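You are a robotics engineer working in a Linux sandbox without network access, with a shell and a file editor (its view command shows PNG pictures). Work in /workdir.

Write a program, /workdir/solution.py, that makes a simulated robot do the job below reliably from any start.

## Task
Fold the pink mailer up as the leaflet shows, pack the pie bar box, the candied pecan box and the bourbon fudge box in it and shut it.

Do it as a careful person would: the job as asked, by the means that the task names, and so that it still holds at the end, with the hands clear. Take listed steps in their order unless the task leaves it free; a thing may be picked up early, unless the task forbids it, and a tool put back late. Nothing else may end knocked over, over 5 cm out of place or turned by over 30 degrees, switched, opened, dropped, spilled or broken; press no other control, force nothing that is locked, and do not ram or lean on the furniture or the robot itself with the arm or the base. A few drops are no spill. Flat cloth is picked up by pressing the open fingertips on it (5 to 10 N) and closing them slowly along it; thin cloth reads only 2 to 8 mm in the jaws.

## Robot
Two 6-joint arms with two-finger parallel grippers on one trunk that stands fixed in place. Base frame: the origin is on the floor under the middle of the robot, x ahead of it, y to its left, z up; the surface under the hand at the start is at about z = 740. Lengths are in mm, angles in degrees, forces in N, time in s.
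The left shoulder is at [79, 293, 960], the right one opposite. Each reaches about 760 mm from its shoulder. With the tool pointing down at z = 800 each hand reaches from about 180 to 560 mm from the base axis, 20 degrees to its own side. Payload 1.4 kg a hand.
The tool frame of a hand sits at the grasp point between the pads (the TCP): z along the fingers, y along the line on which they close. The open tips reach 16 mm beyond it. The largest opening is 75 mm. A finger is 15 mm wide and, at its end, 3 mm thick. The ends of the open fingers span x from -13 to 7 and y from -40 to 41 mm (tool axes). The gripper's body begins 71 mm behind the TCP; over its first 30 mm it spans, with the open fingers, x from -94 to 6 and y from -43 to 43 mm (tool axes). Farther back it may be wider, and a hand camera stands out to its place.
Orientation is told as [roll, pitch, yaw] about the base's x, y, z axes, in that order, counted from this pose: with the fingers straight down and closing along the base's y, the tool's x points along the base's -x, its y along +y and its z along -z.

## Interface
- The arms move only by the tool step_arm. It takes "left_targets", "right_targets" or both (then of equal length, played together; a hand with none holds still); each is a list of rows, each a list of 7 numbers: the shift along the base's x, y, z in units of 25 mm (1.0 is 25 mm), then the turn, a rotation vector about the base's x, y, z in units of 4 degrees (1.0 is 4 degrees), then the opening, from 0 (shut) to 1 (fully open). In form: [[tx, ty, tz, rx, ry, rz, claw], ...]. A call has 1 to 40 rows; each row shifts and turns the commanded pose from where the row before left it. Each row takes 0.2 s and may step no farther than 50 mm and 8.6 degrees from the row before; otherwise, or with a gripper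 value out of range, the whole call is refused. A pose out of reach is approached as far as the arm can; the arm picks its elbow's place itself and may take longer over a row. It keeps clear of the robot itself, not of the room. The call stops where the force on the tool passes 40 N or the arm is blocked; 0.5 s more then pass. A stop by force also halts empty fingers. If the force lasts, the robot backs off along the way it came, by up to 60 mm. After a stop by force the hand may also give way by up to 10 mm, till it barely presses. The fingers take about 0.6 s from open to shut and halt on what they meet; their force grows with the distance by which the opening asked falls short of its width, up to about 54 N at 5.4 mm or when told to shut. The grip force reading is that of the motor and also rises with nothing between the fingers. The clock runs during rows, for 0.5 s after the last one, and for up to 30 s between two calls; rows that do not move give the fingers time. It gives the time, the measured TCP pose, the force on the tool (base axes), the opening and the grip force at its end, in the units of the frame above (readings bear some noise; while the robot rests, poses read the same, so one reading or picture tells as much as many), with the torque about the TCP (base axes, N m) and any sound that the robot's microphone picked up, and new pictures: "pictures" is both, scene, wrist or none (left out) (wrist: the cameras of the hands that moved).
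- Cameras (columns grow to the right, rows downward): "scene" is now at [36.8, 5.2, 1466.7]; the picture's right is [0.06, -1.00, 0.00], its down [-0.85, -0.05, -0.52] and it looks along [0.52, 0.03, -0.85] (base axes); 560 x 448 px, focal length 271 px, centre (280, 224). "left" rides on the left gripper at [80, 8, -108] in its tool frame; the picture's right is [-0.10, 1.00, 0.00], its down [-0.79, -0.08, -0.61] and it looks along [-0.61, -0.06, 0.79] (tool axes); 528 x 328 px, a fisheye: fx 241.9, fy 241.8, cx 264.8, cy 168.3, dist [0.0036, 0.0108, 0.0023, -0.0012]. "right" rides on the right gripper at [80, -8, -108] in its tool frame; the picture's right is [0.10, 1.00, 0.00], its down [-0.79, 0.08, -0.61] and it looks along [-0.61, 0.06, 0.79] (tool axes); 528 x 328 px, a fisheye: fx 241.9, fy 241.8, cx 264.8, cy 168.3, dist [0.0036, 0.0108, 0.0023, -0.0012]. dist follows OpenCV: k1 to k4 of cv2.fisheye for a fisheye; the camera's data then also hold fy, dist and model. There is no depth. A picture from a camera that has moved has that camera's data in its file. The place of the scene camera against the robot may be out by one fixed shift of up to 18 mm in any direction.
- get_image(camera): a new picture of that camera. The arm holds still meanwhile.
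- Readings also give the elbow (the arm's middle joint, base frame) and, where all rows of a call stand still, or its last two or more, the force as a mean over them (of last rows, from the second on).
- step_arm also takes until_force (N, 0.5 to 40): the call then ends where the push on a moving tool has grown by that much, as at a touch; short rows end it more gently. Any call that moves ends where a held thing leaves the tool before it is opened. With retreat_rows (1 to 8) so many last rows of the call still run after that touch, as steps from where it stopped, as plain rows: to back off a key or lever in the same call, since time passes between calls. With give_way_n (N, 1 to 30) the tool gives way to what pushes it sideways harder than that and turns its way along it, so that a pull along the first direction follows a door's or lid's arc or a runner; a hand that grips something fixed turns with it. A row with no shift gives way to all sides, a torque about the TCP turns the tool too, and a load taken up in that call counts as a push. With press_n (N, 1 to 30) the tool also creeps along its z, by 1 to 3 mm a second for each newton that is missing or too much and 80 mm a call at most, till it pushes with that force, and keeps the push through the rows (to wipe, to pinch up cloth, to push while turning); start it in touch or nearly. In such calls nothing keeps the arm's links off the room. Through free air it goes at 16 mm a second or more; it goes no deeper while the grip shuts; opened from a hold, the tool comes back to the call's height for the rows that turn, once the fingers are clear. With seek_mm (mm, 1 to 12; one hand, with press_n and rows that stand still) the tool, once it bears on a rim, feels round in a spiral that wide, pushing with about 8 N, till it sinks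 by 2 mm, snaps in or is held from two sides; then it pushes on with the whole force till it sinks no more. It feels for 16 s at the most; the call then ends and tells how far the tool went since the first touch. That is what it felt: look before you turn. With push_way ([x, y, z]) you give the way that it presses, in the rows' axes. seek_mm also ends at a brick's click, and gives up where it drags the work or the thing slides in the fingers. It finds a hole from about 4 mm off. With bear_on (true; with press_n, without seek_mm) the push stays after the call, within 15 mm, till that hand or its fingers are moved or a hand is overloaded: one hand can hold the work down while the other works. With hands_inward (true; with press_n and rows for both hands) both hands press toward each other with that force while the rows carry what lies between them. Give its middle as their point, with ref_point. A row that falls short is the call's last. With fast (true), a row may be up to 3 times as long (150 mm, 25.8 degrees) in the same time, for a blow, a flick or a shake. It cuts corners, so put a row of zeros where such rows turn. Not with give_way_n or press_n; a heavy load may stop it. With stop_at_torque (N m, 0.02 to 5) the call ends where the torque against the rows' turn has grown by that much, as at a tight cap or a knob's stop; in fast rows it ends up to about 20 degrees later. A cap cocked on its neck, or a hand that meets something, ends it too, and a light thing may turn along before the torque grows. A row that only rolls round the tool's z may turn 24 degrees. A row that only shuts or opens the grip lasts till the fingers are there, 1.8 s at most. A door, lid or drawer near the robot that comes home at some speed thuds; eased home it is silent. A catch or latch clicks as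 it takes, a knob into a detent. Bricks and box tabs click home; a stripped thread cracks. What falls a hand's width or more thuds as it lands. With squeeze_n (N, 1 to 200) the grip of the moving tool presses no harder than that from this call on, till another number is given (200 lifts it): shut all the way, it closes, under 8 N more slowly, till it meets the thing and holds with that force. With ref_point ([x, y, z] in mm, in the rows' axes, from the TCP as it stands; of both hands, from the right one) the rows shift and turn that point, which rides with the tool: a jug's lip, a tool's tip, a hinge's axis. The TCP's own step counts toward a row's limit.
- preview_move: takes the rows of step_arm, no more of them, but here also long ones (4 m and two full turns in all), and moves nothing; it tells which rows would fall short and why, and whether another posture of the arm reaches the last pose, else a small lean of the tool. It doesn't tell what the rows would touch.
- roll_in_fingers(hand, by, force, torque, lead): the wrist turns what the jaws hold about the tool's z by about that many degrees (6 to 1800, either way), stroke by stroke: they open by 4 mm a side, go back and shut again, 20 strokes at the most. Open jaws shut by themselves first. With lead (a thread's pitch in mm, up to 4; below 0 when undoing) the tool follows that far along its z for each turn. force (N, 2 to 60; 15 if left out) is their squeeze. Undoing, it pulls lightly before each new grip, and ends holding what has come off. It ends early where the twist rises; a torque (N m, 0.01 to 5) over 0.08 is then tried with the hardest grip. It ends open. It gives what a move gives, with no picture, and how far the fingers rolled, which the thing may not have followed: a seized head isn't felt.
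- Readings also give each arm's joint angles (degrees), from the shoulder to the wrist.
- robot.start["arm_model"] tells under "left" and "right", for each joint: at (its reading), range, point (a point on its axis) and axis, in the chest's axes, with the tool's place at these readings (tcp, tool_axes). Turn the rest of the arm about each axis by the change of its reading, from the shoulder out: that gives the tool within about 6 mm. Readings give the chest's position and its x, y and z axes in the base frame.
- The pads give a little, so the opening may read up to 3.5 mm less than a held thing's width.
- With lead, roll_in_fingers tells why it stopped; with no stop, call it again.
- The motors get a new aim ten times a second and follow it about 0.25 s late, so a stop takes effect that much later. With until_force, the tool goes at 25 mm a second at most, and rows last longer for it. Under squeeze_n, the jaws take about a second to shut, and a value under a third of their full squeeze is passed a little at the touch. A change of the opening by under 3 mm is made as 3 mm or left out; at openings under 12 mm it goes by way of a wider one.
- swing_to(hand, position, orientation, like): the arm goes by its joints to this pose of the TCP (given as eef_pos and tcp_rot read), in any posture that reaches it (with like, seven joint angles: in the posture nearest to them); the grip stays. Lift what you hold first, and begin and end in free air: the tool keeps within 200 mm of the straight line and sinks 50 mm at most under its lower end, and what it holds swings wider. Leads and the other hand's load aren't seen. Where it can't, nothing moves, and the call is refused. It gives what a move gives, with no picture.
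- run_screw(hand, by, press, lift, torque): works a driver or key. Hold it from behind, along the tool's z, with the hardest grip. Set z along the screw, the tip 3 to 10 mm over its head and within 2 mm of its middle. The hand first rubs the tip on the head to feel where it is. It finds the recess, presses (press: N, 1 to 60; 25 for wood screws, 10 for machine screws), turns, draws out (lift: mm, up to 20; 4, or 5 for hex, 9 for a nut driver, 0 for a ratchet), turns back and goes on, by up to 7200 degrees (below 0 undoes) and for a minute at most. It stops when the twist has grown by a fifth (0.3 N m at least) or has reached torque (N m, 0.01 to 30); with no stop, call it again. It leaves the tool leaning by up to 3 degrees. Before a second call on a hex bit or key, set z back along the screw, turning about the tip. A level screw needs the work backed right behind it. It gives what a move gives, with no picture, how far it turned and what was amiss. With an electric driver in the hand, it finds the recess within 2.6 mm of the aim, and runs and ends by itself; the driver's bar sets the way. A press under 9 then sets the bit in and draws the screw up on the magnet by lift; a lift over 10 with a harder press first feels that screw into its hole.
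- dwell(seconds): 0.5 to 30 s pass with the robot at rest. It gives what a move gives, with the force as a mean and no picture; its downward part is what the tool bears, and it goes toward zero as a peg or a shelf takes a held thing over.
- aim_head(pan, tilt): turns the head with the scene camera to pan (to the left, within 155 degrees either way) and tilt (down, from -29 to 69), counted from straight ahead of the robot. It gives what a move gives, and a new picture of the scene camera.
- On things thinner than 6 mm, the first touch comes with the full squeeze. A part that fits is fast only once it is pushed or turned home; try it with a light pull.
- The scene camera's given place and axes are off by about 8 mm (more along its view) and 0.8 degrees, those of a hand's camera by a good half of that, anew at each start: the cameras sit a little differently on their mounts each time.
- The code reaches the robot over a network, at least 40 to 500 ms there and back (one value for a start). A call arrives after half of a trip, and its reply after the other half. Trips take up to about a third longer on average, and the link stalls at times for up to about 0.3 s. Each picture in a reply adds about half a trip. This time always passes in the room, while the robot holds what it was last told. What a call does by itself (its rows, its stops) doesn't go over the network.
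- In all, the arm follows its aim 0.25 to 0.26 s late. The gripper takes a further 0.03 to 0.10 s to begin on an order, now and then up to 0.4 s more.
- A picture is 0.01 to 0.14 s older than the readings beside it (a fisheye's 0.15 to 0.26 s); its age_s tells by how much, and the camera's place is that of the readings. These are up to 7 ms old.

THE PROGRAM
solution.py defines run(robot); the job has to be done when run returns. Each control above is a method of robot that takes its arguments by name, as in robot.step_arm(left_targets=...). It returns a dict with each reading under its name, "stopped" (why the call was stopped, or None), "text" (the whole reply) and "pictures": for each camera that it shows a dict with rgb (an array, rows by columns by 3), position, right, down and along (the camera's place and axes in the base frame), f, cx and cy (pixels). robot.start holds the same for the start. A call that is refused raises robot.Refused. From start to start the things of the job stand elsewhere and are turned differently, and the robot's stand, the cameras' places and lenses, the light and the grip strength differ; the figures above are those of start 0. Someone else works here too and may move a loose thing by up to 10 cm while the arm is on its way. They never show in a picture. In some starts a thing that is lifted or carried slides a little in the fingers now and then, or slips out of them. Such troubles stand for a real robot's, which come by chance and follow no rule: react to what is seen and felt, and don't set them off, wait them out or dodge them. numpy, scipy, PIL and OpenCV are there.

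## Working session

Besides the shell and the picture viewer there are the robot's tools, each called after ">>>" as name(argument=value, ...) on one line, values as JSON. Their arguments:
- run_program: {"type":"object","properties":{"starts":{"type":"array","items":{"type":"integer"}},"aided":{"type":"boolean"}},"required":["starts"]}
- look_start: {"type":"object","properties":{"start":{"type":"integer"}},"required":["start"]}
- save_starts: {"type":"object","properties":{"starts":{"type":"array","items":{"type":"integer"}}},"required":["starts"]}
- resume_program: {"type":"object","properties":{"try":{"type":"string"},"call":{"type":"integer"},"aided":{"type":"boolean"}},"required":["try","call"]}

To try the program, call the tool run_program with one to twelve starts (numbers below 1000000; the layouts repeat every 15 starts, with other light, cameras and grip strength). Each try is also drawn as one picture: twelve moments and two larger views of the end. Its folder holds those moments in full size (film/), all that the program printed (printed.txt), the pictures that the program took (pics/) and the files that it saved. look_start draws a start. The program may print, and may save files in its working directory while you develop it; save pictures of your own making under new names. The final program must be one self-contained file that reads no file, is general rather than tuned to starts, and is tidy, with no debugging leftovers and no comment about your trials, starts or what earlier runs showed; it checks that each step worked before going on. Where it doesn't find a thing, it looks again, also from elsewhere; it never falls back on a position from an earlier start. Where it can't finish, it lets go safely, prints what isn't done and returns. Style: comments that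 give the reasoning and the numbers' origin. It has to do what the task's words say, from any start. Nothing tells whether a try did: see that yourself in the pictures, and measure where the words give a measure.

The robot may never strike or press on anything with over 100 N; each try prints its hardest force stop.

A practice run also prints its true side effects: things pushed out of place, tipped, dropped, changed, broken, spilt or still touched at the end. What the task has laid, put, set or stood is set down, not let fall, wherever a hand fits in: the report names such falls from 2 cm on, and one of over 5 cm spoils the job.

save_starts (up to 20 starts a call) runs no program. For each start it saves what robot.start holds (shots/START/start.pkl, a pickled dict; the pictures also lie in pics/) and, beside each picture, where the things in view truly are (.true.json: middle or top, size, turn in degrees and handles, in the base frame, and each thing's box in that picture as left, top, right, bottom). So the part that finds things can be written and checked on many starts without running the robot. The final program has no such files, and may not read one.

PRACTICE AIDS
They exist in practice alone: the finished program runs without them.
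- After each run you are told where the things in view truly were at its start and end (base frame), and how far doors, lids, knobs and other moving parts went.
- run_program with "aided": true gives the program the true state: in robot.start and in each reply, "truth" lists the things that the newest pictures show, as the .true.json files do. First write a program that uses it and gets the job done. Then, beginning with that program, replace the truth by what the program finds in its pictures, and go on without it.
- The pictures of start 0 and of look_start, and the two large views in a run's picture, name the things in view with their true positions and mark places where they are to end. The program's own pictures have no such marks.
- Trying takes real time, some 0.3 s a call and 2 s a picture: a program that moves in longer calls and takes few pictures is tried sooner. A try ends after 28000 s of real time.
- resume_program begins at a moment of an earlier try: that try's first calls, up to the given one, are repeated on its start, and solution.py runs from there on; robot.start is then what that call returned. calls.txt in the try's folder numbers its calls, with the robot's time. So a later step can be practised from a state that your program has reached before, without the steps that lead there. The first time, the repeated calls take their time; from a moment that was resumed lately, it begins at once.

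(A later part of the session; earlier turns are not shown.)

>>> run_program(starts=[237,238,239,240,242,243,244,245,246,247,248,249], aided=true)

```text
start 237: the program ran to its end; ended at 1046 s after 350 calls; force stops 0; side effects: none; picture: runs/102_start237/film.png
truly, at the start (base frame, mm): pink mailer middle [363.0, -15.0, 741.0], turned -134.0 degrees; pie bar box middle [307.0, 307.0, 750.0], turned -144.0 degrees; pink mailer inside top [366.0, -18.0, 743.0], turned -134.0 degrees; candied pecan box middle [537.0, 256.0, 750.0], turned 6.0 degrees; bourbon fudge box middle [426.0, -349.0, 750.0], turned 167.0 degrees; pink mailer left front ear middle [384.0, 143.0, 741.0], turned to -0.0 degrees (shut 90.0, open 0.0); pink mailer right outer wall middle [270.0, -113.0, 741.0], turned to 0.0 degrees (shut 90.0, open 0.0); pink mailer right wall top middle [246.0, -138.0, 741.0], turned to 0.0 degrees (shut 90.0, open 0.0); pink mailer right back ear middle [343.0, -173.0, 741.0], turned to 0.0 degrees (shut 90.0, open 0.0); pink mailer left outer wall middle [456.0, 83.0, 741.0], turned to 0.0 degrees (shut 90.0, open 0.0); pink mailer front wall middle [294.0, 51.0, 741.0], turned to 0.0 degrees (shut 90.0, open 0.0); pink mailer left wall top middle [480.0, 108.0, 741.0], turned to 0.0 degrees (shut 90.0, open 0.0); pink mailer right inner wall middle [222.0, -163.0, 741.0], turned to 0.0 degrees (shut 90.0, open 0.0); pink mailer back wall middle [433.0, -81.0, 741.0], turned to -0.0 degrees (shut 90.0, open 0.0); pink mailer left inner wall middle [504.0, 133.0, 741.0], turned to 0.0 degrees (shut 90.0, open 0.0); pink mailer right front ear middle [206.0, -43.0, 741.0], turned to -0.0 degrees (shut 90.0, open 0.0)
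truly, at the end (base frame, mm): pink mailer front wall middle [388.0, 96.0, 773.0], turned to 89.2 degrees (shut 90.0, open 0.0); pink mailer tuck flap middle [388.0, 93.0, 774.0], turned to 89.5 degrees (shut 90.0, open 0.0); pink mailer lid middle [392.0, 32.0, 803.0], turned to 90.1 degrees (shut 90.0, open 0.0); pink mailer left wall top middle [492.0, 39.0, 805.0], turned to 83.3 degrees (shut 90.0, open 0.0); pink mailer right wall top middle [292.0, 25.0, 805.0], turned to 80.6 degrees (shut 90.0, open 0.0); pink mailer back wall middle [397.0, -31.0, 773.0], turned to 91.2 degrees (shut 90.0, open 0.0); pink mailer left inner wall middle [489.0, 39.0, 774.0], turned to 96.0 degrees (shut 90.0, open 0.0); pink mailer right inner wall middle [296.0, 25.0, 775.0], turned to 98.7 degrees (shut 90.0, open 0.0); pink mailer left outer wall middle [496.0, 39.0, 773.0], turned to 89.6 degrees (shut 90.0, open 0.0); pink mailer right outer wall middle [289.0, 25.0, 773.0], turned to 89.6 degrees (shut 90.0, open 0.0)
truly, parts that move: pink mailer left front ear turns from 90 (shut) to 0 (open) degrees: -0 at the start, -69.9 to 165.2 on the way, 89.6 at the end; pink mailer right outer wall turns from 90 (shut) to 0 (open) degrees: 0 at the start, -0.1 to 90.6 on the way, 89.6 at the end; pink mailer right wall top turns from 90 (shut) to 0 (open) degrees: 0 at the start, 0 to 95.7 on the way, 80.6 at the end; pink mailer right back ear turns from 90 (shut) to 0 (open) degrees: 0 at the start, -58.5 to 154.9 on the way, 89.6 at the end; pink mailer left outer wall turns from 90 (shut) to 0 (open) degrees: 0 at the start, -0.1 to 90.4 on the way, 89.6 at the end; pink mailer front wall turns from 90 (shut) to 0 (open) degrees: 0 at the start, 0 to 160.2 on the way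, 89.2 at the end; pink mailer left wall top turns from 90 (shut) to 0 (open) degrees: 0 at the start, 0 to 99.6 on the way, 83.3 at the end; pink mailer right inner wall turns from 90 (shut) to 0 (open) degrees: 0 at the start, 0 to 110 on the way, 98.7 at the end
  ! 27 lower:1054 stopped in row 8 (right hand): the force on the tool changed by as much as was asked; the commanded 
  ! 38 lower:1054 stopped in row 7 (left hand): the force on the tool changed by as much as was asked; the commanded p
  ! 49 lower:1054 stopped in row 7 (left hand): the force on the tool changed by as much as was asked; the commanded p
  ! 294 lower:1054 stopped in row 8 (left hand): the force on the tool changed by as much as was asked; the commanded p
  ! 306 lower:1054 stopped in row 8 (left hand): the force on the tool changed by as much as was asked; the commanded p
  ! 322 lower:1054 stopped in row 8 (right hand): the force on the tool changed by as much as was asked; the commanded

start 238: the program ran to its end; ended at 1064 s after 353 calls; force stops 0; side effects: none; picture: runs/102_start238/film.png
truly, at the start (base frame, mm): pink mailer middle [452.0, 54.0, 741.0], turned -124.0 degrees; pie bar box middle [409.0, 417.0, 750.0], turned 73.0 degrees; pink mailer inside top [456.0, 51.0, 743.0], turned -124.0 degrees; candied pecan box middle [692.0, 342.0, 750.0], turned 9.0 degrees; bourbon fudge box middle [503.0, -201.0, 750.0], turned 48.0 degrees; pink mailer right front ear middle [302.0, 0.0, 741.0], turned to -0.0 degrees (shut 90.0, open 0.0); pink mailer right wall top middle [357.0, -87.0, 741.0], turned to 0.0 degrees (shut 90.0, open 0.0); pink mailer right inner wall middle [338.0, -115.0, 741.0], turned to 0.0 degrees (shut 90.0, open 0.0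); pink mailer right outer wall middle [377.0, -58.0, 741.0], turned to 0.0 degrees (shut 90.0, open 0.0); pink mailer front wall middle [373.0, 107.0, 741.0], turned to 0.0 degrees (shut 90.0, open 0.0); pink mailer left front ear middle [446.0, 213.0, 741.0], turned to -0.0 degrees (shut 90.0, open 0.0); pink mailer right back ear middle [458.0, -106.0, 741.0], turned to 0.0 degrees (shut 90.0, open 0.0); pink mailer left outer wall middle [528.0, 165.0, 741.0], turned to 0.0 degrees (shut 90.0, open 0.0); pink mailer left wall top middle [548.0, 194.0, 741.0], turned to 0.0 degrees (shut 90.0, open 0.0); pink mailer left inner wall middle [567.0, 223.0, 741.0], turned to 0.0 degrees (shut 90.0, open 0.0); pink mailer back wall middle [531.0, 0.0, 741.0], turned to -0.0 degrees (shut 90.0, open 0.0)
truly, at the end (base frame, mm): pink mailer front wall middle [398.0, 105.0, 773.0], turned to 89.2 degrees (shut 90.0, open 0.0); pink mailer tuck flap middle [399.0, 102.0, 772.0], turned to 88.7 degrees (shut 90.0, open 0.0); pink mailer lid middle [404.0, 40.0, 802.0], turned to 90.9 degrees (shut 90.0, open 0.0); pink mailer right wall top middle [305.0, 31.0, 805.0], turned to 83.7 degrees (shut 90.0, open 0.0); pink mailer left wall top middle [504.0, 50.0, 805.0], turned to 83.2 degrees (shut 90.0, open 0.0); pink mailer back wall middle [410.0, -23.0, 773.0], turned to 91.2 degrees (shut 90.0, open 0.0); pink mailer right inner wall middle [308.0, 31.0, 774.0], turned to 95.6 degrees (shut 90.0, open 0.0); pink mailer left inner wall middle [500.0, 50.0, 774.0], turned to 96.1 degrees (shut 90.0, open 0.0); pink mailer right outer wall middle [301.0, 31.0, 773.0], turned to 89.6 degrees (shut 90.0, open 0.0); pink mailer left outer wall middle [507.0, 50.0, 773.0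], turned to 89.6 degrees (shut 90.0, open 0.0)
truly, parts that move: pink mailer right front ear turns from 90 (shut) to 0 (open) degrees: -0 at the start, -68.2 to 166 on the way, 89.6 at the end; pink mailer right wall top turns from 90 (shut) to 0 (open) degrees: 0 at the start, -0.1 to 99.2 on the way, 83.7 at the end; pink mailer right inner wall turns from 90 (shut) to 0 (open) degrees: 0 at the start, 0 to 109.9 on the way, 95.6 at the end; pink mailer right outer wall turns from 90 (shut) to 0 (open) degrees: 0 at the start, 0 to 90.4 on the way, 89.6 at the end; pink mailer front wall turns from 90 (shut) to 0 (open) degrees: 0 at the start, 0 to 159.2 on the way, 89.2 at the end; pink mailer left front ear turns from 90 (shut) to 0 (open) degrees: -0 at the start, -68.2 to 166.5 on the way, 89.6 at the end; pink mailer right back ear turns from 90 (shut) to 0 (open) degrees: 0 at the start, -43.4 to 158 on the way, 90 at the end; pink mailer left outer wall turns from 90 (shut) to 0 (open) degrees: 0 at the start, 0 to 90.4 on the way, 89.6 at the end
  ! 48 lower:1054 stopped in row 8 (right hand): the force on the tool changed by as much as was asked; the commanded 
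  ! 295 lower:1054 stopped in row 8 (left hand): the force on the tool changed by as much as was asked; the commanded p
  ! 307 lower:1054 stopped in row 8 (left hand): the force on the tool changed by as much as was asked; the commanded p
  ! 324 lower:1054 stopped in row 8 (right hand): the force on the tool changed by as much as was asked; the commanded

start 239: the program ran to its end; ended at 1247 s after 374 calls; force stops 0; side effects: none; picture: runs/102_start239/film.png
truly, at the start (base frame, mm): pink mailer middle [513.0, -52.0, 741.0], turned 9.0 degrees; pie bar box middle [312.0, 320.0, 750.0], turned 22.0 degrees; pink mailer inside top [513.0, -48.0, 743.0], turned 9.0 degrees; candied pecan box middle [497.0, 393.0, 750.0], turned -5.0 degrees; bourbon fudge box middle [377.0, -222.0, 750.0], turned 52.0 degrees; pink mailer left inner wall middle [312.0, -83.0, 741.0], turned to 0.0 degrees (shut 90.0, open 0.0); pink mailer left wall top middle [346.0, -78.0, 741.0], turned to 0.0 degrees (shut 90.0, open 0.0); pink mailer left lid wing middle [370.0, 119.0, 741.0], turned to 0.0 degrees (shut 90.0, open 0.0); pink mailer left outer wall middle [380.0, -72.0, 741.0], turned to 0.0 degrees (shut 90.0, open 0.0); pink mailer left front ear middle [401.0, -164.0, 741.0], turned to -0.0 degrees (shut 90.0, open 0.0); pink mailer tuck flap middle [471.0, 225.0, 741.0], turned to -0.0 degrees (shut 90.0, open 0.0); pink mailer left back ear middle [372.0, 22.0, 741.0], turned to 0.0 degrees (shut 90.0, open 0.0); pink mailer lid middle [485.0, 136.0, 741.0], turned to 0.0 degrees (shut 90.0, open 0.0); pink mailer back wall middle [499.0, 43.0, 741.0], turned to -0.0 degrees (shut 90.0, open 0.0); pink mailer front wall middle [528.0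, -146.0, 741.0], turned to 0.0 degrees (shut 90.0, open 0.0); pink mailer right lid wing middle [599.0, 155.0, 741.0], turned to 0.0 degrees (shut 90.0, open 0.0)
truly, at the end (base frame, mm): pink mailer front wall middle [403.0, 97.0, 773.0], turned to 89.2 degrees (shut 90.0, open 0.0); pink mailer lid middle [407.0, 32.0, 802.0], turned to 90.9 degrees (shut 90.0, open 0.0); pink mailer left wall top middle [507.0, 38.0, 805.0], turned to 83.1 degrees (shut 90.0, open 0.0); pink mailer right wall top middle [307.0, 27.0, 805.0], turned to 81.5 degrees (shut 90.0, open 0.0); pink mailer right lid wing middle [318.0, 27.0, 779.0], turned to 95.8 degrees (shut 90.0, open 0.0); pink mailer left inner wall middle [503.0, 38.0, 774.0], turned to 96.2 degrees (shut 90.0, open 0.0); pink mailer back wall middle [411.0, -31.0, 773.0], turned to 91.2 degrees (shut 90.0, open 0.0); pink mailer left outer wall middle [510.0, 38.0, 773.0], turned to 89.6 degrees (shut 90.0, open 0.0); pink mailer right inner wall middle [311.0, 27.0, 774.0], turned to 97.8 degrees (shut 90.0, open 0.0); pink mailer right outer wall middle [304.0, 26.0, 773.0], turned to 89.6 degrees (shut 90.0, open 0.0)
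truly, parts that move: pink mailer left inner wall turns from 90 (shut) to 0 (open) degrees: 0 at the start, 0 to 107.8 on the way, 96.2 at the end; pink mailer left wall top turns from 90 (shut) to 0 (open) degrees: 0 at the start, -0.2 to 98.9 on the way, 83.1 at the end; pink mailer left lid wing turns from 90 (shut) to 0 (open) degrees: 0 at the start, -4.3 to 172 on the way, 95.3 at the end; pink mailer left outer wall turns from 90 (shut) to 0 (open) degrees: 0 at the start, -0.1 to 90.4 on the way, 89.6 at the end; pink mailer left front ear turns from 90 (shut) to 0 (open) degrees: -0 at the start, -67.9 to 166 on the way, 89.6 at the end; pink mailer tuck flap turns from 90 (shut) to 0 (open) degrees: -0 at the start, -0.1 to 125.1 on the way, 88.7 at the end; pink mailer left back ear turns from 90 (shut) to 0 (open) degrees: 0 at the start, -59.4 to 158.2 on the way, 89.6 at the end; pink mailer lid turns from 90 (shut) to 0 (open) degrees: 0 at the start, -48.8 to 90.9 on the way, 90.9 at the end
  ! 36 lower:1054 stopped in row 8 (right hand): the force on the tool changed by as much as was asked; the commanded 
  ! 295 lower:1054 stopped in row 8 (left hand): the force on the tool changed by as much as was asked; the commanded p
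  FAILED 323 pack['bourbon fudge'] FAILED the good is not in the hand, or it met something
  ! 337 lower:1054 stopped in row 8 (right hand): the force on the tool changed by as much as was asked; the commanded

start 240: the program ran to its end; ended at 962 s after 332 calls; force stops 0; side effects: none; picture: runs/102_start240/film.png
truly, at the start (base frame, mm): pink mailer middle [470.0, 28.0, 741.0], turned 126.0 degrees; pie bar box middle [590.0, 273.0, 750.0], turned -43.0 degrees; pink mailer inside top [467.0, 26.0, 743.0], turned 126.0 degrees; candied pecan box middle [342.0, 393.0, 750.0], turned -176.0 degrees; bourbon fudge box middle [421.0, -357.0, 750.0], turned -54.0 degrees; pink mailer lid middle [317.0, -83.0, 741.0], turned to 0.0 degrees (shut 90.0, open 0.0); pink mailer right lid wing middle [248.0, 10.0, 741.0], turned to 0.0 degrees (shut 90.0, open 0.0); pink mailer tuck flap middle [244.0, -136.0, 741.0], turned to -0.0 degrees (shut 90.0, open 0.0); pink mailer right inner wall middle [351.0, 194.0, 741.0], turned to 0.0 degrees (shut 90.0, open 0.0); pink mailer right wall top middle [371.0, 166.0, 741.0], turned to 0.0 degrees (shut 90.0, open 0.0); pink mailer back wall middle [393.0, -28.0, 741.0], turned to -0.0 degrees (shut 90.0, open 0.0); pink mailer right back ear middle [319.0, 77.0, 741.0], turned to 0.0 degrees (shut 90.0, open 0.0); pink mailer right outer wall middle [392.0, 138.0, 741.0], turned to 0.0 degrees (shut 90.0, open 0.0); pink mailer left lid wing middle [383.0, -177.0, 741.0], turned to 0.0 degrees (shut 90.0, open 0.0); pink mailer right front ear middle [472.0, 187.0, 741.0], turned to -0.0 degrees (shut 90.0, open 0.0); pink mailer left back ear middle [469.0, -131.0, 741.0], turned to 0.0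 degrees (shut 90.0, open 0.0)
truly, at the end (base frame, mm): pink mailer front wall middle [404.0, 93.0, 773.0], turned to 89.2 degrees (shut 90.0, open 0.0); pink mailer lid middle [408.0, 28.0, 802.0], turned to 90.9 degrees (shut 90.0, open 0.0); pink mailer left wall top middle [508.0, 35.0, 805.0], turned to 81.8 degrees (shut 90.0, open 0.0); pink mailer right wall top middle [308.0, 22.0, 805.0], turned to 83.8 degrees (shut 90.0, open 0.0); pink mailer back wall middle [412.0, -35.0, 773.0], turned to 91.2 degrees (shut 90.0, open 0.0); pink mailer right lid wing middle [318.0, 22.0, 779.0], turned to 95.0 degrees (shut 90.0, open 0.0); pink mailer left inner wall middle [504.0, 35.0, 774.0], turned to 97.4 degrees (shut 90.0, open 0.0); pink mailer right inner wall middle [312.0, 22.0, 774.0], turned to 95.5 degrees (shut 90.0, open 0.0); pink mailer left outer wall middle [511.0, 35.0, 773.0], turned to 89.6 degrees (shut 90.0, open 0.0); pink mailer right outer wall middle [305.0, 21.0, 773.0], turned to 89.6 degrees (shut 90.0, open 0.0); leaflet middle [799.0, 112.0, 873.0], turned -77.0 degrees
truly, parts that move: pink mailer lid turns from 90 (shut) to 0 (open) degrees: 0 at the start, -48 to 90.9 on the way, 90.9 at the end; pink mailer right lid wing turns from 90 (shut) to 0 (open) degrees: 0 at the start, -3.2 to 172 on the way, 95 at the end; pink mailer tuck flap turns from 90 (shut) to 0 (open) degrees: -0 at the start, -0 to 120.1 on the way, 88.7 at the end; pink mailer right inner wall turns from 90 (shut) to 0 (open) degrees: 0 at the start, 0 to 111.3 on the way, 95.5 at the end; pink mailer right wall top turns from 90 (shut) to 0 (open) degrees: 0 at the start, 0 to 99.7 on the way, 83.8 at the end; pink mailer back wall turns from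 90 (shut) to 0 (open) degrees: -0 at the start, -0.7 to 155.2 on the way, 91.2 at the end; pink mailer right back ear turns from 90 (shut) to 0 (open) degrees: 0 at the start, -54.5 to 159.4 on the way, 90 at the end; pink mailer right outer wall turns from 90 (shut) to 0 (open) degrees: 0 at the start, 0 to 90.4 on the way, 89.6 at the end
  ! 25 lower:1054 stopped in row 8 (right hand): the force on the tool changed by as much as was asked; the commanded 
  ! 274 lower:1054 stopped in row 8 (left hand): the force on the tool changed by as much as was asked; the commanded p
  ! 286 lower:1054 stopped in row 8 (left hand): the force on the tool changed by as much as was asked; the commanded p
  ! 303 lower:1054 stopped in row 8 (right hand): the force on the tool changed by as much as was asked; the commanded

start 242: the program ran to its end; ended at 1037 s after 357 calls; force stops 0; side effects: none; picture: runs/102_start242/film.png
truly, at the start (base frame, mm): pink mailer middle [334.0, -128.0, 741.0], turned -79.0 degrees; pie bar box middle [298.0, 241.0, 750.0], turned -110.0 degrees; pink mailer inside top [338.0, -127.0, 743.0], turned -79.0 degrees; candied pecan box middle [446.0, 277.0, 750.0], turned 151.0 degrees; bourbon fudge box middle [596.0, -369.0, 750.0], turned 130.0 degrees; pink mailer left inner wall middle [297.0, 73.0, 741.0], turned to 0.0 degrees (shut 90.0, open 0.0); pink mailer left wall top middle [303.0, 39.0, 741.0], turned to 0.0 degrees (shut 90.0, open 0.0); pink mailer left outer wall middle [310.0, 5.0, 741.0], turned to 0.0 degrees (shut 90.0, open 0.0); pink mailer left back ear middle [403.0, 16.0, 741.0], turned to 0.0 degrees (shut 90.0, open 0.0); pink mailer front wall middle [241.0, -145.0, 741.0],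 turned to 0.0 degrees (shut 90.0, open 0.0); pink mailer left front ear middle [218.0, -18.0, 741.0], turned to -0.0 degrees (shut 90.0, open 0.0); pink mailer right front ear middle [265.0, -271.0, 741.0], turned to -0.0 degrees (shut 90.0, open 0.0); pink mailer right outer wall middle [359.0, -260.0, 741.0], turned to 0.0 degrees (shut 90.0, open 0.0); pink mailer left lid wing middle [501.0, 21.0, 741.0], turned to 0.0 degrees (shut 90.0, open 0.0); pink mailer back wall middle [428.0, -110.0, 741.0], turned to -0.0 degrees (shut 90.0, open 0.0); pink mailer right wall top middle [365.0, -295.0, 741.0], turned to 0.0 degrees (shut 90.0, open 0.0)
truly, at the end (base frame, mm): pink mailer front wall middle [385.0, 106.0, 773.0], turned to 89.1 degrees (shut 90.0, open 0.0); pink mailer tuck flap middle [385.0, 103.0, 773.0], turned to 89.5 degrees (shut 90.0, open 0.0); pink mailer lid middle [391.0, 41.0, 803.0], turned to 90.1 degrees (shut 90.0, open 0.0); pink mailer left wall top middle [491.0, 51.0, 805.0], turned to 83.2 degrees (shut 90.0, open 0.0); pink mailer right wall top middle [291.0, 32.0, 805.0], turned to 81.8 degrees (shut 90.0, open 0.0); pink mailer back wall middle [397.0, -22.0, 773.0], turned to 91.2 degrees (shut 90.0, open 0.0); pink mailer right lid wing middle [301.0, 33.0, 780.0], turned to 94.7 degrees (shut 90.0, open 0.0); pink mailer left inner wall middle [487.0, 51.0, 774.0], turned to 96.1 degrees (shut 90.0, open 0.0); pink mailer left outer wall middle [494.0, 51.0, 773.0], turned to 89.6 degrees (shut 90.0, open 0.0); pink mailer right inner wall middle [295.0, 32.0, 774.0], turned to 97.5 degrees (shut 90.0, open 0.0); pink mailer right outer wall middle [288.0, 31.0, 773.0], turned to 89.6 degrees (shut 90.0, open 0.0)
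truly, parts that move: pink mailer left inner wall turns from 90 (shut) to 0 (open) degrees: 0 at the start, -0.2 to 108.8 on the way, 96.1 at the end; pink mailer left wall top turns from 90 (shut) to 0 (open) degrees: 0 at the start, -0.1 to 99.8 on the way, 83.2 at the end; pink mailer left outer wall turns from 90 (shut) to 0 (open) degrees: 0 at the start, -0.1 to 90.4 on the way, 89.6 at the end; pink mailer left back ear turns from 90 (shut) to 0 (open) degrees: 0 at the start, -58.6 to 148.5 on the way, 89.6 at the end; pink mailer front wall turns from 90 (shut) to 0 (open) degrees: 0 at the start, 0 to 159.6 on the way, 89.1 at the end; pink mailer left front ear turns from 90 (shut) to 0 (open) degrees: -0 at the start, -68.4 to 166 on the way, 89.6 at the end; pink mailer right front ear turns from 90 (shut) to 0 (open) degrees: -0 at the start, -68.4 to 166.9 on the way, 89.6 at the end; pink mailer right outer wall turns from 90 (shut) to 0 (open) degrees: 0 at the start, 0 to 90.4 on the way, 89.6 at the end
  ! 36 lower:1054 stopped in row 7 (left hand): the force on the tool changed by as much as was asked; the commanded p
  ! 56 drag:1156 stopped in row 27 (left hand): the force on the tool changed by as much as was asked; the commanded 
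  ! 301 lower:1054 stopped in row 8 (left hand): the force on the tool changed by as much as was asked; the commanded p
  ! 313 lower:1054 stopped in row 8 (left hand): the force on the tool changed by as much as was asked; the commanded p
  ! 329 lower:1054 stopped in row 8 (right hand): the force on the tool changed by as much as was asked; the commanded

start 243: the program ran to its end; ended at 1003 s after 340 calls; force stops 0; side effects: none; picture: runs/102_start243/film.png
truly, at the start (base frame, mm): pink mailer middle [358.0, 141.0, 741.0], turned -97.0 degrees; pie bar box middle [598.0, 341.0, 750.0], turned -14.0 degrees; pink mailer inside top [362.0, 141.0, 743.0], turned -97.0 degrees; candied pecan box middle [505.0, 542.0, 750.0], turned -119.0 degrees; bourbon fudge box middle [289.0, -182.0, 750.0], turned 113.0 degrees; pink mailer right front ear middle [249.0, 25.0, 741.0], turned to -0.0 degrees (shut 90.0, open 0.0); pink mailer right outer wall middle [342.0, 7.0, 741.0], turned to 0.0 degrees (shut 90.0, open 0.0); pink mailer right wall top middle [338.0, -27.0, 741.0], turned to 0.0 degrees (shut 90.0, open 0.0); pink mailer right inner wall middle [334.0, -61.0, 741.0], turned to 0.0 degrees (shut 90.0, open 0.0); pink mailer front wall middle [263.0, 152.0, 741.0], turned to 0.0 degrees (shut 90.0, open 0.0); pink mailer right back ear middle [437.0, 3.0, 741.0], turned to 0.0 degrees (shut 90.0, open 0.0); pink mailer left inner wall middle [382.0, 344.0, 741.0], turned to 0.0 degrees (shut 90.0, open 0.0); pink mailer left wall top middle [378.0, 310.0, 741.0], turned to 0.0 degrees (shut 90.0, open 0.0); pink mailer back wall middle [453.0, 130.0, 741.0], turned to -0.0 degrees (shut 90.0, open 0.0); pink mailer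 left front ear middle [279.0, 280.0, 741.0], turned to -0.0 degrees (shut 90.0, open 0.0); pink mailer left outer wall middle [374.0, 275.0, 741.0], turned to 0.0 degrees (shut 90.0, open 0.0)
truly, at the end (base frame, mm): pink mailer front wall middle [395.0, 97.0, 773.0], turned to 89.2 degrees (shut 90.0, open 0.0); pink mailer lid middle [399.0, 33.0, 802.0], turned to 90.9 degrees (shut 90.0, open 0.0); pink mailer left wall top middle [499.0, 39.0, 805.0], turned to 83.8 degrees (shut 90.0, open 0.0); pink mailer right wall top middle [299.0, 27.0, 805.0], turned to 82.4 degrees (shut 90.0, open 0.0); pink mailer back wall middle [402.0, -30.0, 773.0], turned to 91.2 degrees (shut 90.0, open 0.0); pink mailer right lid wing middle [309.0, 28.0, 779.0], turned to 94.9 degrees (shut 90.0, open 0.0); pink mailer left inner wall middle [495.0, 39.0, 774.0], turned to 95.5 degrees (shut 90.0, open 0.0); pink mailer right inner wall middle [302.0, 27.0, 774.0], turned to 96.9 degrees (shut 90.0, open 0.0); pink mailer left outer wall middle [502.0, 39.0, 773.0], turned to 89.6 degrees (shut 90.0, open 0.0); pink mailer right outer wall middle [295.0, 27.0, 773.0], turned to 89.6 degrees (shut 90.0, open 0.0); leaflet middle [805.0, 240.0, 873.0], turned -100.0 degrees
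truly, parts that move: pink mailer right front ear turns from 90 (shut) to 0 (open) degrees: -0 at the start, -69.2 to 166.6 on the way, 89.6 at the end; pink mailer right outer wall turns from 90 (shut) to 0 (open) degrees: 0 at the start, 0 to 90.4 on the way, 89.6 at the end; pink mailer right wall top turns from 90 (shut) to 0 (open) degrees: 0 at the start, 0 to 99.4 on the way, 82.4 at the end; pink mailer right inner wall turns from 90 (shut) to 0 (open) degrees: 0 at the start, 0 to 110.2 on the way, 96.9 at the end; pink mailer front wall turns from 90 (shut) to 0 (open) degrees: 0 at the start, 0 to 159.5 on the way, 89.2 at the end; pink mailer right back ear turns from 90 (shut) to 0 (open) degrees: 0 at the start, -56.5 to 153.3 on the way, 89.6 at the end; pink mailer left inner wall turns from 90 (shut) to 0 (open) degrees: 0 at the start, 0 to 108.2 on the way, 95.5 at the end; pink mailer left wall top turns from 90 (shut) to 0 (open) degrees: 0 at the start, -0.2 to 99.8 on the way, 83.8 at the end
  ! 283 lower:1054 stopped in row 8 (left hand): the force on the tool changed by as much as was asked; the commanded p
  ! 295 lower:1054 stopped in row 8 (left hand): the force on the tool changed by as much as was asked; the commanded p
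  ! 311 lower:1054 stopped in row 8 (right hand): the force on the tool changed by as much as was asked; the commanded

start 244: the program ran to its end; ended at 993 s after 343 calls; force stops 0; side effects: none; picture: runs/102_start244/film.png
truly, at the start (base frame, mm): pink mailer middle [428.0, -13.0, 741.0], turned -130.0 degrees; pie bar box middle [386.0, 239.0, 750.0], turned -38.0 degrees; pink mailer inside top [431.0, -16.0, 743.0], turned -130.0 degrees; candied pecan box middle [382.0, 495.0, 750.0], turned 92.0 degrees; bourbon fudge box middle [528.0, -297.0, 750.0], turned 78.0 degrees; pink mailer left front ear middle [437.0, 146.0, 741.0], turned to -0.0 degrees (shut 90.0, open 0.0); pink mailer right front ear middle [273.0, -52.0, 741.0], turned to -0.0 degrees (shut 90.0, open 0.0); pink mailer front wall middle [355.0, 48.0, 741.0], turned to 0.0 degrees (shut 90.0, open 0.0); pink mailer right wall top middle [320.0, -144.0, 741.0], turned to 0.0 degrees (shut 90.0, open 0.0); pink mailer right outer wall middle [342.0, -117.0, 741.0], turned to 0.0 degrees (shut 90.0, open 0.0); pink mailer right inner wall middle [298.0, -171.0, 741.0], turned to 0.0 degrees (shut 90.0, open 0.0); pink mailer left outer wall middle [514.0, 91.0, 741.0], turned to 0.0 degrees (shut 90.0, open 0.0); pink mailer left wall top middle [536.0, 118.0, 741.0], turned to 0.0 degrees (shut 90.0, open 0.0); pink mailer right back ear middle [419.0, -172.0, 741.0], turned to 0.0 degrees (shut 90.0, open 0.0); pink mailer left inner wall middle [558.0, 144.0, 741.0], turned to 0.0 degrees (shut 90.0, open 0.0); pink mailer back wall middle [502.0, -74.0, 741.0], turned to -0.0 degrees (shut 90.0, open 0.0)
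truly, at the end (base frame, mm): pink mailer front wall middle [395.0, 104.0, 773.0], turned to 89.1 degrees (shut 90.0, open 0.0); pink mailer tuck flap middle [396.0, 101.0, 774.0], turned to 89.8 degrees (shut 90.0, open 0.0); pink mailer lid middle [402.0, 40.0, 803.0], turned to 89.8 degrees (shut 90.0, open 0.0); pink mailer left wall top middle [501.0, 50.0, 805.0], turned to 82.1 degrees (shut 90.0, open 0.0); pink mailer right wall top middle [302.0, 30.0, 805.0], turned to 83.3 degrees (shut 90.0, open 0.0); pink mailer back wall middle [408.0, -23.0, 773.0], turned to 91.2 degrees (shut 90.0, open 0.0); pink mailer right lid wing middle [312.0, 32.0, 780.0], turned to 94.6 degrees (shut 90.0, open 0.0); pink mailer left inner wall middle [498.0, 49.0, 774.0], turned to 97.2 degrees (shut 90.0, open 0.0); pink mailer left outer wall middle [505.0, 50.0, 773.0], turned to 89.6 degrees (shut 90.0, open 0.0); pink mailer right inner wall middle [306.0, 31.0, 774.0], turned to 96.0 degrees (shut 90.0, open 0.0); pink mailer right outer wall middle [299.0, 30.0, 773.0], turned to 89.6 degrees (shut 90.0, open 0.0)
truly, parts that move: pink mailer left front ear turns from 90 (shut) to 0 (open) degrees: -0 at the start, -68.3 to 165.2 on the way, 89.6 at the end; pink mailer right front ear turns from 90 (shut) to 0 (open) degrees: -0 at the start, -68.3 to 165.4 on the way, 89.6 at the end; pink mailer front wall turns from 90 (shut) to 0 (open) degrees: 0 at the start, 0 to 159.3 on the way, 89.1 at the end; pink mailer right wall top turns from 90 (shut) to 0 (open) degrees: 0 at the start, -0.1 to 99.3 on the way, 83.3 at the end; pink mailer right outer wall turns from 90 (shut) to 0 (open) degrees: 0 at the start, -0.2 to 90.4 on the way, 89.6 at the end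; pink mailer right inner wall turns from 90 (shut) to 0 (open) degrees: 0 at the start, 0 to 113.2 on the way, 96 at the end; pink mailer left outer wall turns from 90 (shut) to 0 (open) degrees: 0 at the start, 0 to 90.4 on the way, 89.6 at the end; pink mailer left wall top turns from 90 (shut) to 0 (open) degrees: 0 at the start, 0 to 99.5 on the way, 82.1 at the end
  ! 25 lower:1054 stopped in row 8 (right hand): the force on the tool changed by as much as was asked; the commanded 
  ! 36 lower:1054 stopped in row 8 (left hand): the force on the tool changed by as much as was asked; the commanded p
  ! 284 lower:1054 stopped in row 8 (left hand): the force on the tool changed by as much as was asked; the commanded p
  ! 297 lower:1054 stopped in row 8 (left hand): the force on the tool changed by as much as was asked; the commanded p
  ! 314 lower:1054 stopped in row 8 (right hand): the force on the tool changed by as much as was asked; the commanded

start 245: the program ran to its end; ended at 1031 s after 334 calls; force stops 0; side effects: none; picture: runs/102_start245/film.png
truly, at the start (base frame, mm): pink mailer middle [470.0, 65.0, 741.0], turned -56.0 degrees; pie bar box middle [444.0, 399.0, 750.0], turned -75.0 degrees; pink mailer inside top [474.0, 67.0, 743.0], turned -56.0 degrees; candied pecan box middle [618.0, 373.0, 750.0], turned 65.0 degrees; bourbon fudge box middle [423.0, -327.0, 750.0], turned -136.0 degrees; pink mailer front wall middle [391.0, 11.0, 741.0], turned to 0.0 degrees (shut 90.0, open 0.0); pink mailer left front ear middle [320.0, 118.0, 741.0], turned to -0.0 degrees (shut 90.0, open 0.0); pink mailer right front ear middle [464.0, -95.0, 741.0], turned to -0.0 degrees (shut 90.0, open 0.0); pink mailer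 left outer wall middle [395.0, 176.0, 741.0], turned to 0.0 degrees (shut 90.0, open 0.0); pink mailer left wall top middle [375.0, 205.0, 741.0], turned to 0.0 degrees (shut 90.0, open 0.0); pink mailer right outer wall middle [546.0, -47.0, 741.0], turned to 0.0 degrees (shut 90.0, open 0.0); pink mailer left inner wall middle [356.0, 234.0, 741.0], turned to 0.0 degrees (shut 90.0, open 0.0); pink mailer right wall top middle [566.0, -76.0, 741.0], turned to 0.0 degrees (shut 90.0, open 0.0); pink mailer right inner wall middle [585.0, -105.0, 741.0], turned to 0.0 degrees (shut 90.0, open 0.0); pink mailer back wall middle [550.0, 118.0, 741.0], turned to -0.0 degrees (shut 90.0, open 0.0); pink mailer left back ear middle [476.0, 224.0, 741.0], turned to 0.0 degrees (shut 90.0, open 0.0)
truly, at the end (base frame, mm): pink mailer front wall middle [401.0, 96.0, 773.0], turned to 89.2 degrees (shut 90.0, open 0.0); pink mailer lid middle [404.0, 32.0, 802.0], turned to 90.9 degrees (shut 90.0, open 0.0); pink mailer left wall top middle [504.0, 38.0, 805.0], turned to 83.1 degrees (shut 90.0, open 0.0); pink mailer right wall top middle [304.0, 26.0, 805.0], turned to 85.7 degrees (shut 90.0, open 0.0); pink mailer back wall middle [408.0, -31.0, 773.0], turned to 91.2 degrees (shut 90.0, open 0.0); pink mailer right lid wing middle [315.0, 27.0, 779.0], turned to 95.5 degrees (shut 90.0, open 0.0); pink mailer left inner wall middle [501.0, 38.0, 774.0], turned to 96.2 degrees (shut 90.0, open 0.0); pink mailer right inner wall middle [308.0, 26.0, 774.0], turned to 93.6 degrees (shut 90.0, open 0.0); pink mailer left outer wall middle [508.0, 38.0, 773.0], turned to 89.6 degrees (shut 90.0, open 0.0); pink mailer right outer wall middle [301.0, 26.0, 773.0],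 turned to 89.6 degrees (shut 90.0, open 0.0)
truly, parts that move: pink mailer front wall turns from 90 (shut) to 0 (open) degrees: 0 at the start, 0 to 159.7 on the way, 89.2 at the end; pink mailer left front ear turns from 90 (shut) to 0 (open) degrees: -0 at the start, -69.7 to 165.5 on the way, 89.6 at the end; pink mailer right front ear turns from 90 (shut) to 0 (open) degrees: -0 at the start, -69.7 to 165.9 on the way, 89.6 at the end; pink mailer left outer wall turns from 90 (shut) to 0 (open) degrees: 0 at the start, 0 to 90.4 on the way, 89.6 at the end; pink mailer left wall top turns from 90 (shut) to 0 (open) degrees: 0 at the start, -0.1 to 99.7 on the way, 83.1 at the end; pink mailer right outer wall turns from 90 (shut) to 0 (open) degrees: 0 at the start, -0.2 to 90.4 on the way, 89.6 at the end; pink mailer left inner wall turns from 90 (shut) to 0 (open) degrees: 0 at the start, 0 to 108 on the way, 96.2 at the end; pink mailer right wall top turns from 90 (shut) to 0 (open) degrees: 0 at the start, 0 to 99.1 on the way, 85.7 at the end
  ! 25 lower:1054 stopped in row 7 (right hand): the force on the tool changed by as much as was asked; the commanded 
  ! 277 lower:1054 stopped in row 8 (left hand): the force on the tool changed by as much as was asked; the commanded p
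  ! 289 lower:1054 stopped in row 8 (left hand): the force on the tool changed by as much as was asked; the commanded p
  ! 305 lower:1054 stopped in row 8 (right hand): the force on the tool changed by as much as was asked; the commanded

start 246: the program ran to its end; ended at 1111 s after 362 calls; force stops 0; side effects: none; picture: runs/102_start246/film.png
truly, at the start (base frame, mm): pink mailer middle [336.0, -20.0, 741.0], turned 25.0 degrees; pie bar box middle [303.0, 427.0, 750.0], turned 164.0 degrees; pink mailer inside top [334.0, -16.0, 743.0], turned 25.0 degrees; candied pecan box middle [474.0, 373.0, 750.0], turned -135.0 degrees; bourbon fudge box middle [305.0, -387.0, 750.0], turned -121.0 degrees; pink mailer right lid wing middle [360.0, 202.0, 741.0], turned to 0.0 degrees (shut 90.0, open 0.0); pink mailer lid middle [256.0, 152.0, 741.0], turned to -0.0 degrees (shut 90.0, open 0.0); pink mailer tuck flap middle [218.0, 234.0, 741.0], turned to -0.0 degrees (shut 90.0, open 0.0); pink mailer right back ear middle [413.0, 120.0, 741.0], turned to 0.0 degrees (shut 90.0, open 0.0); pink mailer back wall middle [295.0, 67.0, 741.0], turned to -0.0 degrees (shut 90.0, open 0.0); pink mailer left outer wall middle [213.0, -77.0, 741.0], turned to -0.0 degrees (shut 90.0, open 0.0); pink mailer left front ear middle [258.0, -159.0, 741.0], turned to -0.0 degrees (shut 90.0, open 0.0); pink mailer left wall top middle [181.0, -91.0, 741.0], turned to -0.0 degrees (shut 90.0, open 0.0); pink mailer front wall middle [376.0, -106.0, 741.0], turned to 0.0 degrees (shut 90.0, open 0.0); pink mailer left inner wall middle [150.0, -106.0, 741.0], turned to -0.0 degrees (shut 90.0, open 0.0); pink mailer left back ear middle [179.0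, 12.0, 741.0], turned to 0.0 degrees (shut 90.0, open 0.0)
truly, at the end (base frame, mm): pink mailer front wall middle [399.0, 102.0, 773.0], turned to 89.2 degrees (shut 90.0, open 0.0); pink mailer lid middle [406.0, 38.0, 802.0], turned to 90.9 degrees (shut 90.0, open 0.0); pink mailer right wall top middle [306.0, 28.0, 805.0], turned to 81.9 degrees (shut 90.0, open 0.0); pink mailer left wall top middle [505.0, 48.0, 805.0], turned to 82.9 degrees (shut 90.0, open 0.0); pink mailer back wall middle [412.0, -25.0, 773.0], turned to 91.2 degrees (shut 90.0, open 0.0); pink mailer right lid wing middle [316.0, 29.0, 779.0], turned to 95.5 degrees (shut 90.0, open 0.0); pink mailer right inner wall middle [310.0, 29.0, 774.0], turned to 97.4 degrees (shut 90.0, open 0.0); pink mailer left inner wall middle [502.0, 47.0, 774.0], turned to 96.4 degrees (shut 90.0, open 0.0); pink mailer right outer wall middle [303.0, 28.0, 773.0], turned to 89.6 degrees (shut 90.0, open 0.0); pink mailer left outer wall middle [509.0, 48.0, 773.0], turned to 89.6 degrees (shut 90.0, open 0.0); leaflet middle [771.0, 125.0, 873.0], turned -77.0 degrees
truly, parts that move: pink mailer right lid wing turns from 90 (shut) to 0 (open) degrees: 0 at the start, -7.6 to 172 on the way, 95.5 at the end; pink mailer lid turns from 90 (shut) to 0 (open) degrees: -0 at the start, -47.5 to 90.9 on the way, 90.9 at the end; pink mailer tuck flap turns from 90 (shut) to 0 (open) degrees: -0 at the start, -0 to 118.8 on the way, 88.7 at the end; pink mailer right back ear turns from 90 (shut) to 0 (open) degrees: 0 at the start, -64.4 to 161.9 on the way, 90 at the end; pink mailer back wall turns from 90 (shut) to 0 (open) degrees: -0 at the start, -1.1 to 158.2 on the way, 91.2 at the end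; pink mailer left outer wall turns from 90 (shut) to 0 (open) degrees: -0 at the start, -0 to 90.4 on the way, 89.6 at the end; pink mailer left front ear turns from 90 (shut) to 0 (open) degrees: -0 at the start, -68.6 to 165.5 on the way, 89.6 at the end; pink mailer left wall top turns from 90 (shut) to 0 (open) degrees: -0 at the start, -0.2 to 99.7 on the way, 82.9 at the end
  ! 25 lower:1054 stopped in row 8 (right hand): the force on the tool changed by as much as was asked; the commanded 
  ! 36 lower:1054 stopped in row 8 (left hand): the force on the tool changed by as much as was asked; the commanded p
  ! 55 drag:1156 stopped in row 24 (left hand): the force on the tool changed by as much as was asked; the commanded 
  ! 305 lower:1054 stopped in row 8 (left hand): the force on the tool changed by as much as was asked; the commanded p
  ! 317 lower:1054 stopped in row 8 (left hand): the force on the tool changed by as much as was asked; the commanded p
  ! 333 lower:1054 stopped in row 8 (right hand): the force on the tool changed by as much as was asked; the commanded

start 247: the program ran to its end; ended at 1019 s after 338 calls; force stops 0; side effects: none; picture: runs/102_start247/film.png
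truly, at the start (base frame, mm): pink mailer middle [439.0, 204.0, 741.0], turned -107.0 degrees; pie bar box middle [289.0, 406.0, 750.0], turned -24.0 degrees; pink mailer inside top [442.0, 203.0, 743.0], turned -107.0 degrees; candied pecan box middle [604.0, 510.0, 750.0], turned -102.0 degrees; bourbon fudge box middle [612.0, -178.0, 750.0], turned 111.0 degrees; pink mailer right front ear middle [310.0, 110.0, 741.0], turned to -0.0 degrees (shut 90.0, open 0.0); pink mailer right inner wall middle [377.0, 9.0, 741.0], turned to 0.0 degrees (shut 90.0, open 0.0); pink mailer right wall top middle [388.0, 42.0, 741.0], turned to 0.0 degrees (shut 90.0, open 0.0); pink mailer front wall middle [348.0, 233.0, 741.0], turned to 0.0 degrees (shut 90.0, open 0.0); pink mailer right outer wall middle [398.0, 75.0, 741.0], turned to 0.0 degrees (shut 90.0, open 0.0); pink mailer left front ear middle [387.0, 355.0, 741.0], turned to -0.0 degrees (shut 90.0, open 0.0); pink mailer right back ear middle [490.0, 53.0, 741.0], turned to 0.0 degrees (shut 90.0, open 0.0); pink mailer left outer wall middle [479.0, 333.0, 741.0], turned to 0.0 degrees (shut 90.0, open 0.0); pink mailer left wall top middle [490.0, 366.0, 741.0], turned to 0.0 degrees (shut 90.0, open 0.0); pink mailer left inner wall middle [500.0, 399.0, 741.0], turned to 0.0 degrees (shut 90.0, open 0.0); pink mailer back wall middle [530.0, 176.0, 741.0], turned to -0.0 degrees (shut 90.0, open 0.0)
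truly, at the end (base frame, mm): pink mailer front wall middle [394.0, 103.0, 773.0], turned to 89.2 degrees (shut 90.0, open 0.0); pink mailer lid middle [398.0, 38.0, 802.0], turned to 90.8 degrees (shut 90.0, open 0.0); pink mailer left wall top middle [498.0, 46.0, 805.0], turned to 81.9 degrees (shut 90.0, open 0.0); pink mailer right wall top middle [298.0, 31.0, 805.0], turned to 83.0 degrees (shut 90.0, open 0.0); pink mailer back wall middle [403.0, -25.0, 773.0], turned to 91.2 degrees (shut 90.0, open 0.0); pink mailer right lid wing middle [309.0, 32.0, 779.0], turned to 95.8 degrees (shut 90.0, open 0.0); pink mailer left inner wall middle [494.0, 46.0, 774.0], turned to 97.4 degrees (shut 90.0, open 0.0); pink mailer right inner wall middle [302.0, 31.0, 774.0], turned to 96.3 degrees (shut 90.0, open 0.0); pink mailer left outer wall middle [501.0, 46.0, 773.0], turned to 89.6 degrees (shut 90.0, open 0.0); pink mailer right outer wall middle [295.0, 31.0, 773.0], turned to 89.6 degrees (shut 90.0, open 0.0)
truly, parts that move: pink mailer right front ear turns from 90 (shut) to 0 (open) degrees: -0 at the start, -72.4 to 166.9 on the way, 89.6 at the end; pink mailer right inner wall turns from 90 (shut) to 0 (open) degrees: 0 at the start, 0 to 110.4 on the way, 96.3 at the end; pink mailer right wall top turns from 90 (shut) to 0 (open) degrees: 0 at the start, -0.1 to 99.6 on the way, 83 at the end; pink mailer front wall turns from 90 (shut) to 0 (open) degrees: 0 at the start, 0 to 160.1 on the way, 89.2 at the end; pink mailer right outer wall turns from 90 (shut) to 0 (open) degrees: 0 at the start, -0.1 to 90.4 on the way, 89.6 at the end; pink mailer left front ear turns from 90 (shut) to 0 (open) degrees: -0 at the start, -72.4 to 165.5 on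 the way, 89.6 at the end; pink mailer right back ear turns from 90 (shut) to 0 (open) degrees: 0 at the start, -54.6 to 157 on the way, 89.6 at the end; pink mailer left outer wall turns from 90 (shut) to 0 (open) degrees: 0 at the start, -0.1 to 90.4 on the way, 89.6 at the end
  ! 280 lower:1054 stopped in row 8 (left hand): the force on the tool changed by as much as was asked; the commanded p
  ! 308 lower:1054 stopped in row 8 (right hand): the force on the tool changed by as much as was asked; the commanded

start 248: the program ran to its end; ended at 1138 s after 379 calls; force stops 0; side effects: none; picture: runs/102_start248/film.png
truly, at the start (base frame, mm): pink mailer middle [437.0, -52.0, 741.0], turned -42.0 degrees; pie bar box middle [237.0, 274.0, 750.0], turned 157.0 degrees; pink mailer inside top [440.0, -49.0, 743.0], turned -42.0 degrees; candied pecan box middle [506.0, 309.0, 750.0], turned 3.0 degrees; bourbon fudge box middle [277.0, -392.0, 750.0], turned -134.0 degrees; pink mailer front wall middle [374.0, -123.0, 741.0], turned to 0.0 degrees (shut 90.0, open 0.0); pink mailer left front ear middle [278.0, -37.0, 741.0], turned to -0.0 degrees (shut 90.0, open 0.0); pink mailer left back ear middle [404.0, 104.0, 741.0], turned to 0.0 degrees (shut 90.0, open 0.0); pink mailer left inner wall middle [285.0, 84.0, 741.0], turned to 0.0 degrees (shut 90.0, open 0.0); pink mailer left wall top middle [310.0, 61.0, 741.0], turned to 0.0 degrees (shut 90.0, open 0.0); pink mailer left lid wing middle [478.0, 167.0, 741.0], turned to 0.0 degrees (shut 90.0, open 0.0); pink mailer left outer wall middle [336.0, 38.0, 741.0], turned to 0.0 degrees (shut 90.0, open 0.0); pink mailer right front ear middle [470.0, -208.0, 741.0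], turned to -0.0 degrees (shut 90.0, open 0.0); pink mailer back wall middle [501.0, 19.0, 741.0], turned to -0.0 degrees (shut 90.0, open 0.0); pink mailer lid middle [563.0, 89.0, 741.0], turned to 0.0 degrees (shut 90.0, open 0.0); pink mailer right outer wall middle [538.0, -142.0, 741.0], turned to 0.0 degrees (shut 90.0, open 0.0)
truly, at the end (base frame, mm): pink mailer front wall middle [392.0, 99.0, 773.0], turned to 89.2 degrees (shut 90.0, open 0.0); pink mailer tuck flap middle [393.0, 96.0, 772.0], turned to 88.7 degrees (shut 90.0, open 0.0); pink mailer lid middle [397.0, 35.0, 802.0], turned to 90.9 degrees (shut 90.0, open 0.0); pink mailer left wall top middle [497.0, 41.0, 805.0], turned to 83.5 degrees (shut 90.0, open 0.0); pink mailer right wall top middle [297.0, 29.0, 805.0], turned to 81.8 degrees (shut 90.0, open 0.0); pink mailer back wall middle [401.0, -28.0, 773.0], turned to 91.2 degrees (shut 90.0, open 0.0); pink mailer left inner wall middle [493.0, 41.0, 774.0], turned to 95.8 degrees (shut 90.0, open 0.0); pink mailer right inner wall middle [300.0, 29.0, 774.0], turned to 97.5 degrees (shut 90.0, open 0.0); pink mailer left outer wall middle [500.0, 42.0, 773.0], turned to 89.6 degrees (shut 90.0, open 0.0); pink mailer right outer wall middle [293.0, 28.0, 773.0], turned to 89.6 degrees (shut 90.0, open 0.0)
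truly, parts that move: pink mailer front wall turns from 90 (shut) to 0 (open) degrees: 0 at the start, 0 to 158.5 on the way, 89.2 at the end; pink mailer left front ear turns from 90 (shut) to 0 (open) degrees: -0 at the start, -67.8 to 166.4 on the way, 89.6 at the end; pink mailer left back ear turns from 90 (shut) to 0 (open) degrees: 0 at the start, -60.7 to 157 on the way, 89.6 at the end; pink mailer left inner wall turns from 90 (shut) to 0 (open) degrees: 0 at the start, 0 to 107.3 on the way, 95.8 at the end; pink mailer left wall top turns from 90 (shut) to 0 (open) degrees: 0 at the start, -0.1 to 99.7 on the way, 83.5 at the end; pink mailer left lid wing turns from 90 (shut) to 0 (open) degrees: 0 at the start, -4.3 to 172 on the way, 95.1 at the end; pink mailer left outer wall turns from 90 (shut) to 0 (open) degrees: 0 at the start, -0.1 to 90.4 on the way, 89.6 at the end; pink mailer right front ear turns from 90 (shut) to 0 (open) degrees: -0 at the start, -67.8 to 167 on the way, 89.6 at the end
  ! 25 lower:1054 stopped in row 8 (right hand): the force on the tool changed by as much as was asked; the commanded 
  FAILED 34 park['candied pecan'] FAILED the good is not in the hand, or it met something
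  ! 53 lower:1054 stopped in row 8 (left hand): the force on the tool changed by as much as was asked; the commanded p
  ! 320 lower:1054 stopped in row 8 (left hand): the force on the tool changed by as much as was asked; the commanded p
  ! 332 lower:1054 stopped in row 8 (left hand): the force on the tool changed by as much as was asked; the commanded p
  ! 349 lower:1054 stopped in row 8 (right hand): the force on the tool changed by as much as was asked; the commanded

start 249: the program ran to its end; ended at 1120 s after 370 calls; force stops 0; side effects: none; picture: runs/102_start249/film.png
truly, at the start (base frame, mm): pink mailer middle [412.0, -146.0, 741.0], turned -37.0 degrees; pie bar box middle [375.0, 321.0, 750.0], turned 17.0 degrees; pink mailer inside top [414.0, -143.0, 743.0], turned -37.0 degrees; candied pecan box middle [476.0, 441.0, 750.0], turned -13.0 degrees; bourbon fudge box middle [409.0, -345.0, 750.0], turned 44.0 degrees; pink mailer front wall middle [354.0, -222.0, 741.0], turned to 0.0 degrees (shut 90.0, open 0.0); pink mailer left front ear middle [252.0, -144.0, 741.0], turned to -0.0 degrees (shut 90.0, open 0.0); pink mailer left outer wall middle [304.0, -65.0, 741.0], turned to 0.0 degrees (shut 90.0, open 0.0); pink mailer left back ear middle [366.0, 6.0, 741.0], turned to 0.0 degrees (shut 90.0, open 0.0); pink mailer left lid wing middle [434.0, 75.0, 741.0], turned to 0.0 degrees (shut 90.0, open 0.0); pink mailer left wall top middle [276.0, -44.0, 741.0], turned to 0.0 degrees (shut 90.0, open 0.0); pink mailer back wall middle [469.0, -70.0, 741.0], turned to -0.0 degrees (shut 90.0, open 0.0); pink mailer left inner wall middle [249.0, -24.0, 741.0], turned to 0.0 degrees (shut 90.0, open 0.0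); pink mailer right front ear middle [458.0, -299.0, 741.0], turned to -0.0 degrees (shut 90.0, open 0.0); pink mailer right outer wall middle [520.0, -228.0, 741.0], turned to 0.0 degrees (shut 90.0, open 0.0); pink mailer right wall top middle [547.0, -249.0, 741.0], turned to 0.0 degrees (shut 90.0, open 0.0)
truly, at the end (base frame, mm): pink mailer front wall middle [391.0, 101.0, 773.0], turned to 89.2 degrees (shut 90.0, open 0.0); pink mailer lid middle [396.0, 36.0, 802.0], turned to 90.7 degrees (shut 90.0, open 0.0); pink mailer left wall top middle [496.0, 45.0, 805.0], turned to 84.3 degrees (shut 90.0, open 0.0); pink mailer right wall top middle [296.0, 28.0, 805.0], turned to 83.2 degrees (shut 90.0, open 0.0); pink mailer back wall middle [401.0, -27.0, 773.0], turned to 91.2 degrees (shut 90.0, open 0.0); pink mailer left inner wall middle [492.0, 44.0, 774.0], turned to 95.0 degrees (shut 90.0, open 0.0); pink mailer left outer wall middle [499.0, 45.0, 773.0], turned to 89.6 degrees (shut 90.0, open 0.0); pink mailer right inner wall middle [300.0, 29.0, 774.0], turned to 96.1 degrees (shut 90.0, open 0.0); pink mailer right outer wall middle [293.0, 28.0, 773.0], turned to 89.6 degrees (shut 90.0, open 0.0)
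truly, parts that move: pink mailer front wall turns from 90 (shut) to 0 (open) degrees: 0 at the start, 0 to 159.6 on the way, 89.2 at the end; pink mailer left front ear turns from 90 (shut) to 0 (open) degrees: -0 at the start, -68.1 to 165.6 on the way, 89.6 at the end; pink mailer left outer wall turns from 90 (shut) to 0 (open) degrees: 0 at the start, 0 to 90.4 on the way, 89.6 at the end; pink mailer left back ear turns from 90 (shut) to 0 (open) degrees: 0 at the start, -58 to 153.8 on the way, 89.6 at the end; pink mailer left lid wing turns from 90 (shut) to 0 (open) degrees: 0 at the start, -4.4 to 172 on the way, 95 at the end; pink mailer left wall top turns from 90 (shut) to 0 (open) degrees: 0 at the start, -0.1 to 99.8 on the way, 84.3 at the end; pink mailer back wall turns from 90 (shut) to 0 (open) degrees: -0 at the start, -0.7 to 156.4 on the way, 91.2 at the end; pink mailer left inner wall turns from 90 (shut) to 0 (open) degrees: 0 at the start, 0 to 108.9 on the way, 95 at the end
  ! 25 lower:1054 stopped in row 8 (right hand): the force on the tool changed by as much as was asked; the commanded 
  ! 36 lower:1054 stopped in row 8 (left hand): the force on the tool changed by as much as was asked; the commanded p
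  ! 302 lower:1054 stopped in row 8 (left hand): the force on the tool changed by as much as was asked; the commanded p
  FAILED 312 pack['candied pecan'] FAILED the good is not in the hand, or it met something
  ! 326 lower:1054 stopped in row 8 (left hand): the force on the tool changed by as much as was asked; the commanded p
  ! 342 lower:1054 stopped in row 8 (right hand): the force on the tool changed by as much as was asked; the commanded
```

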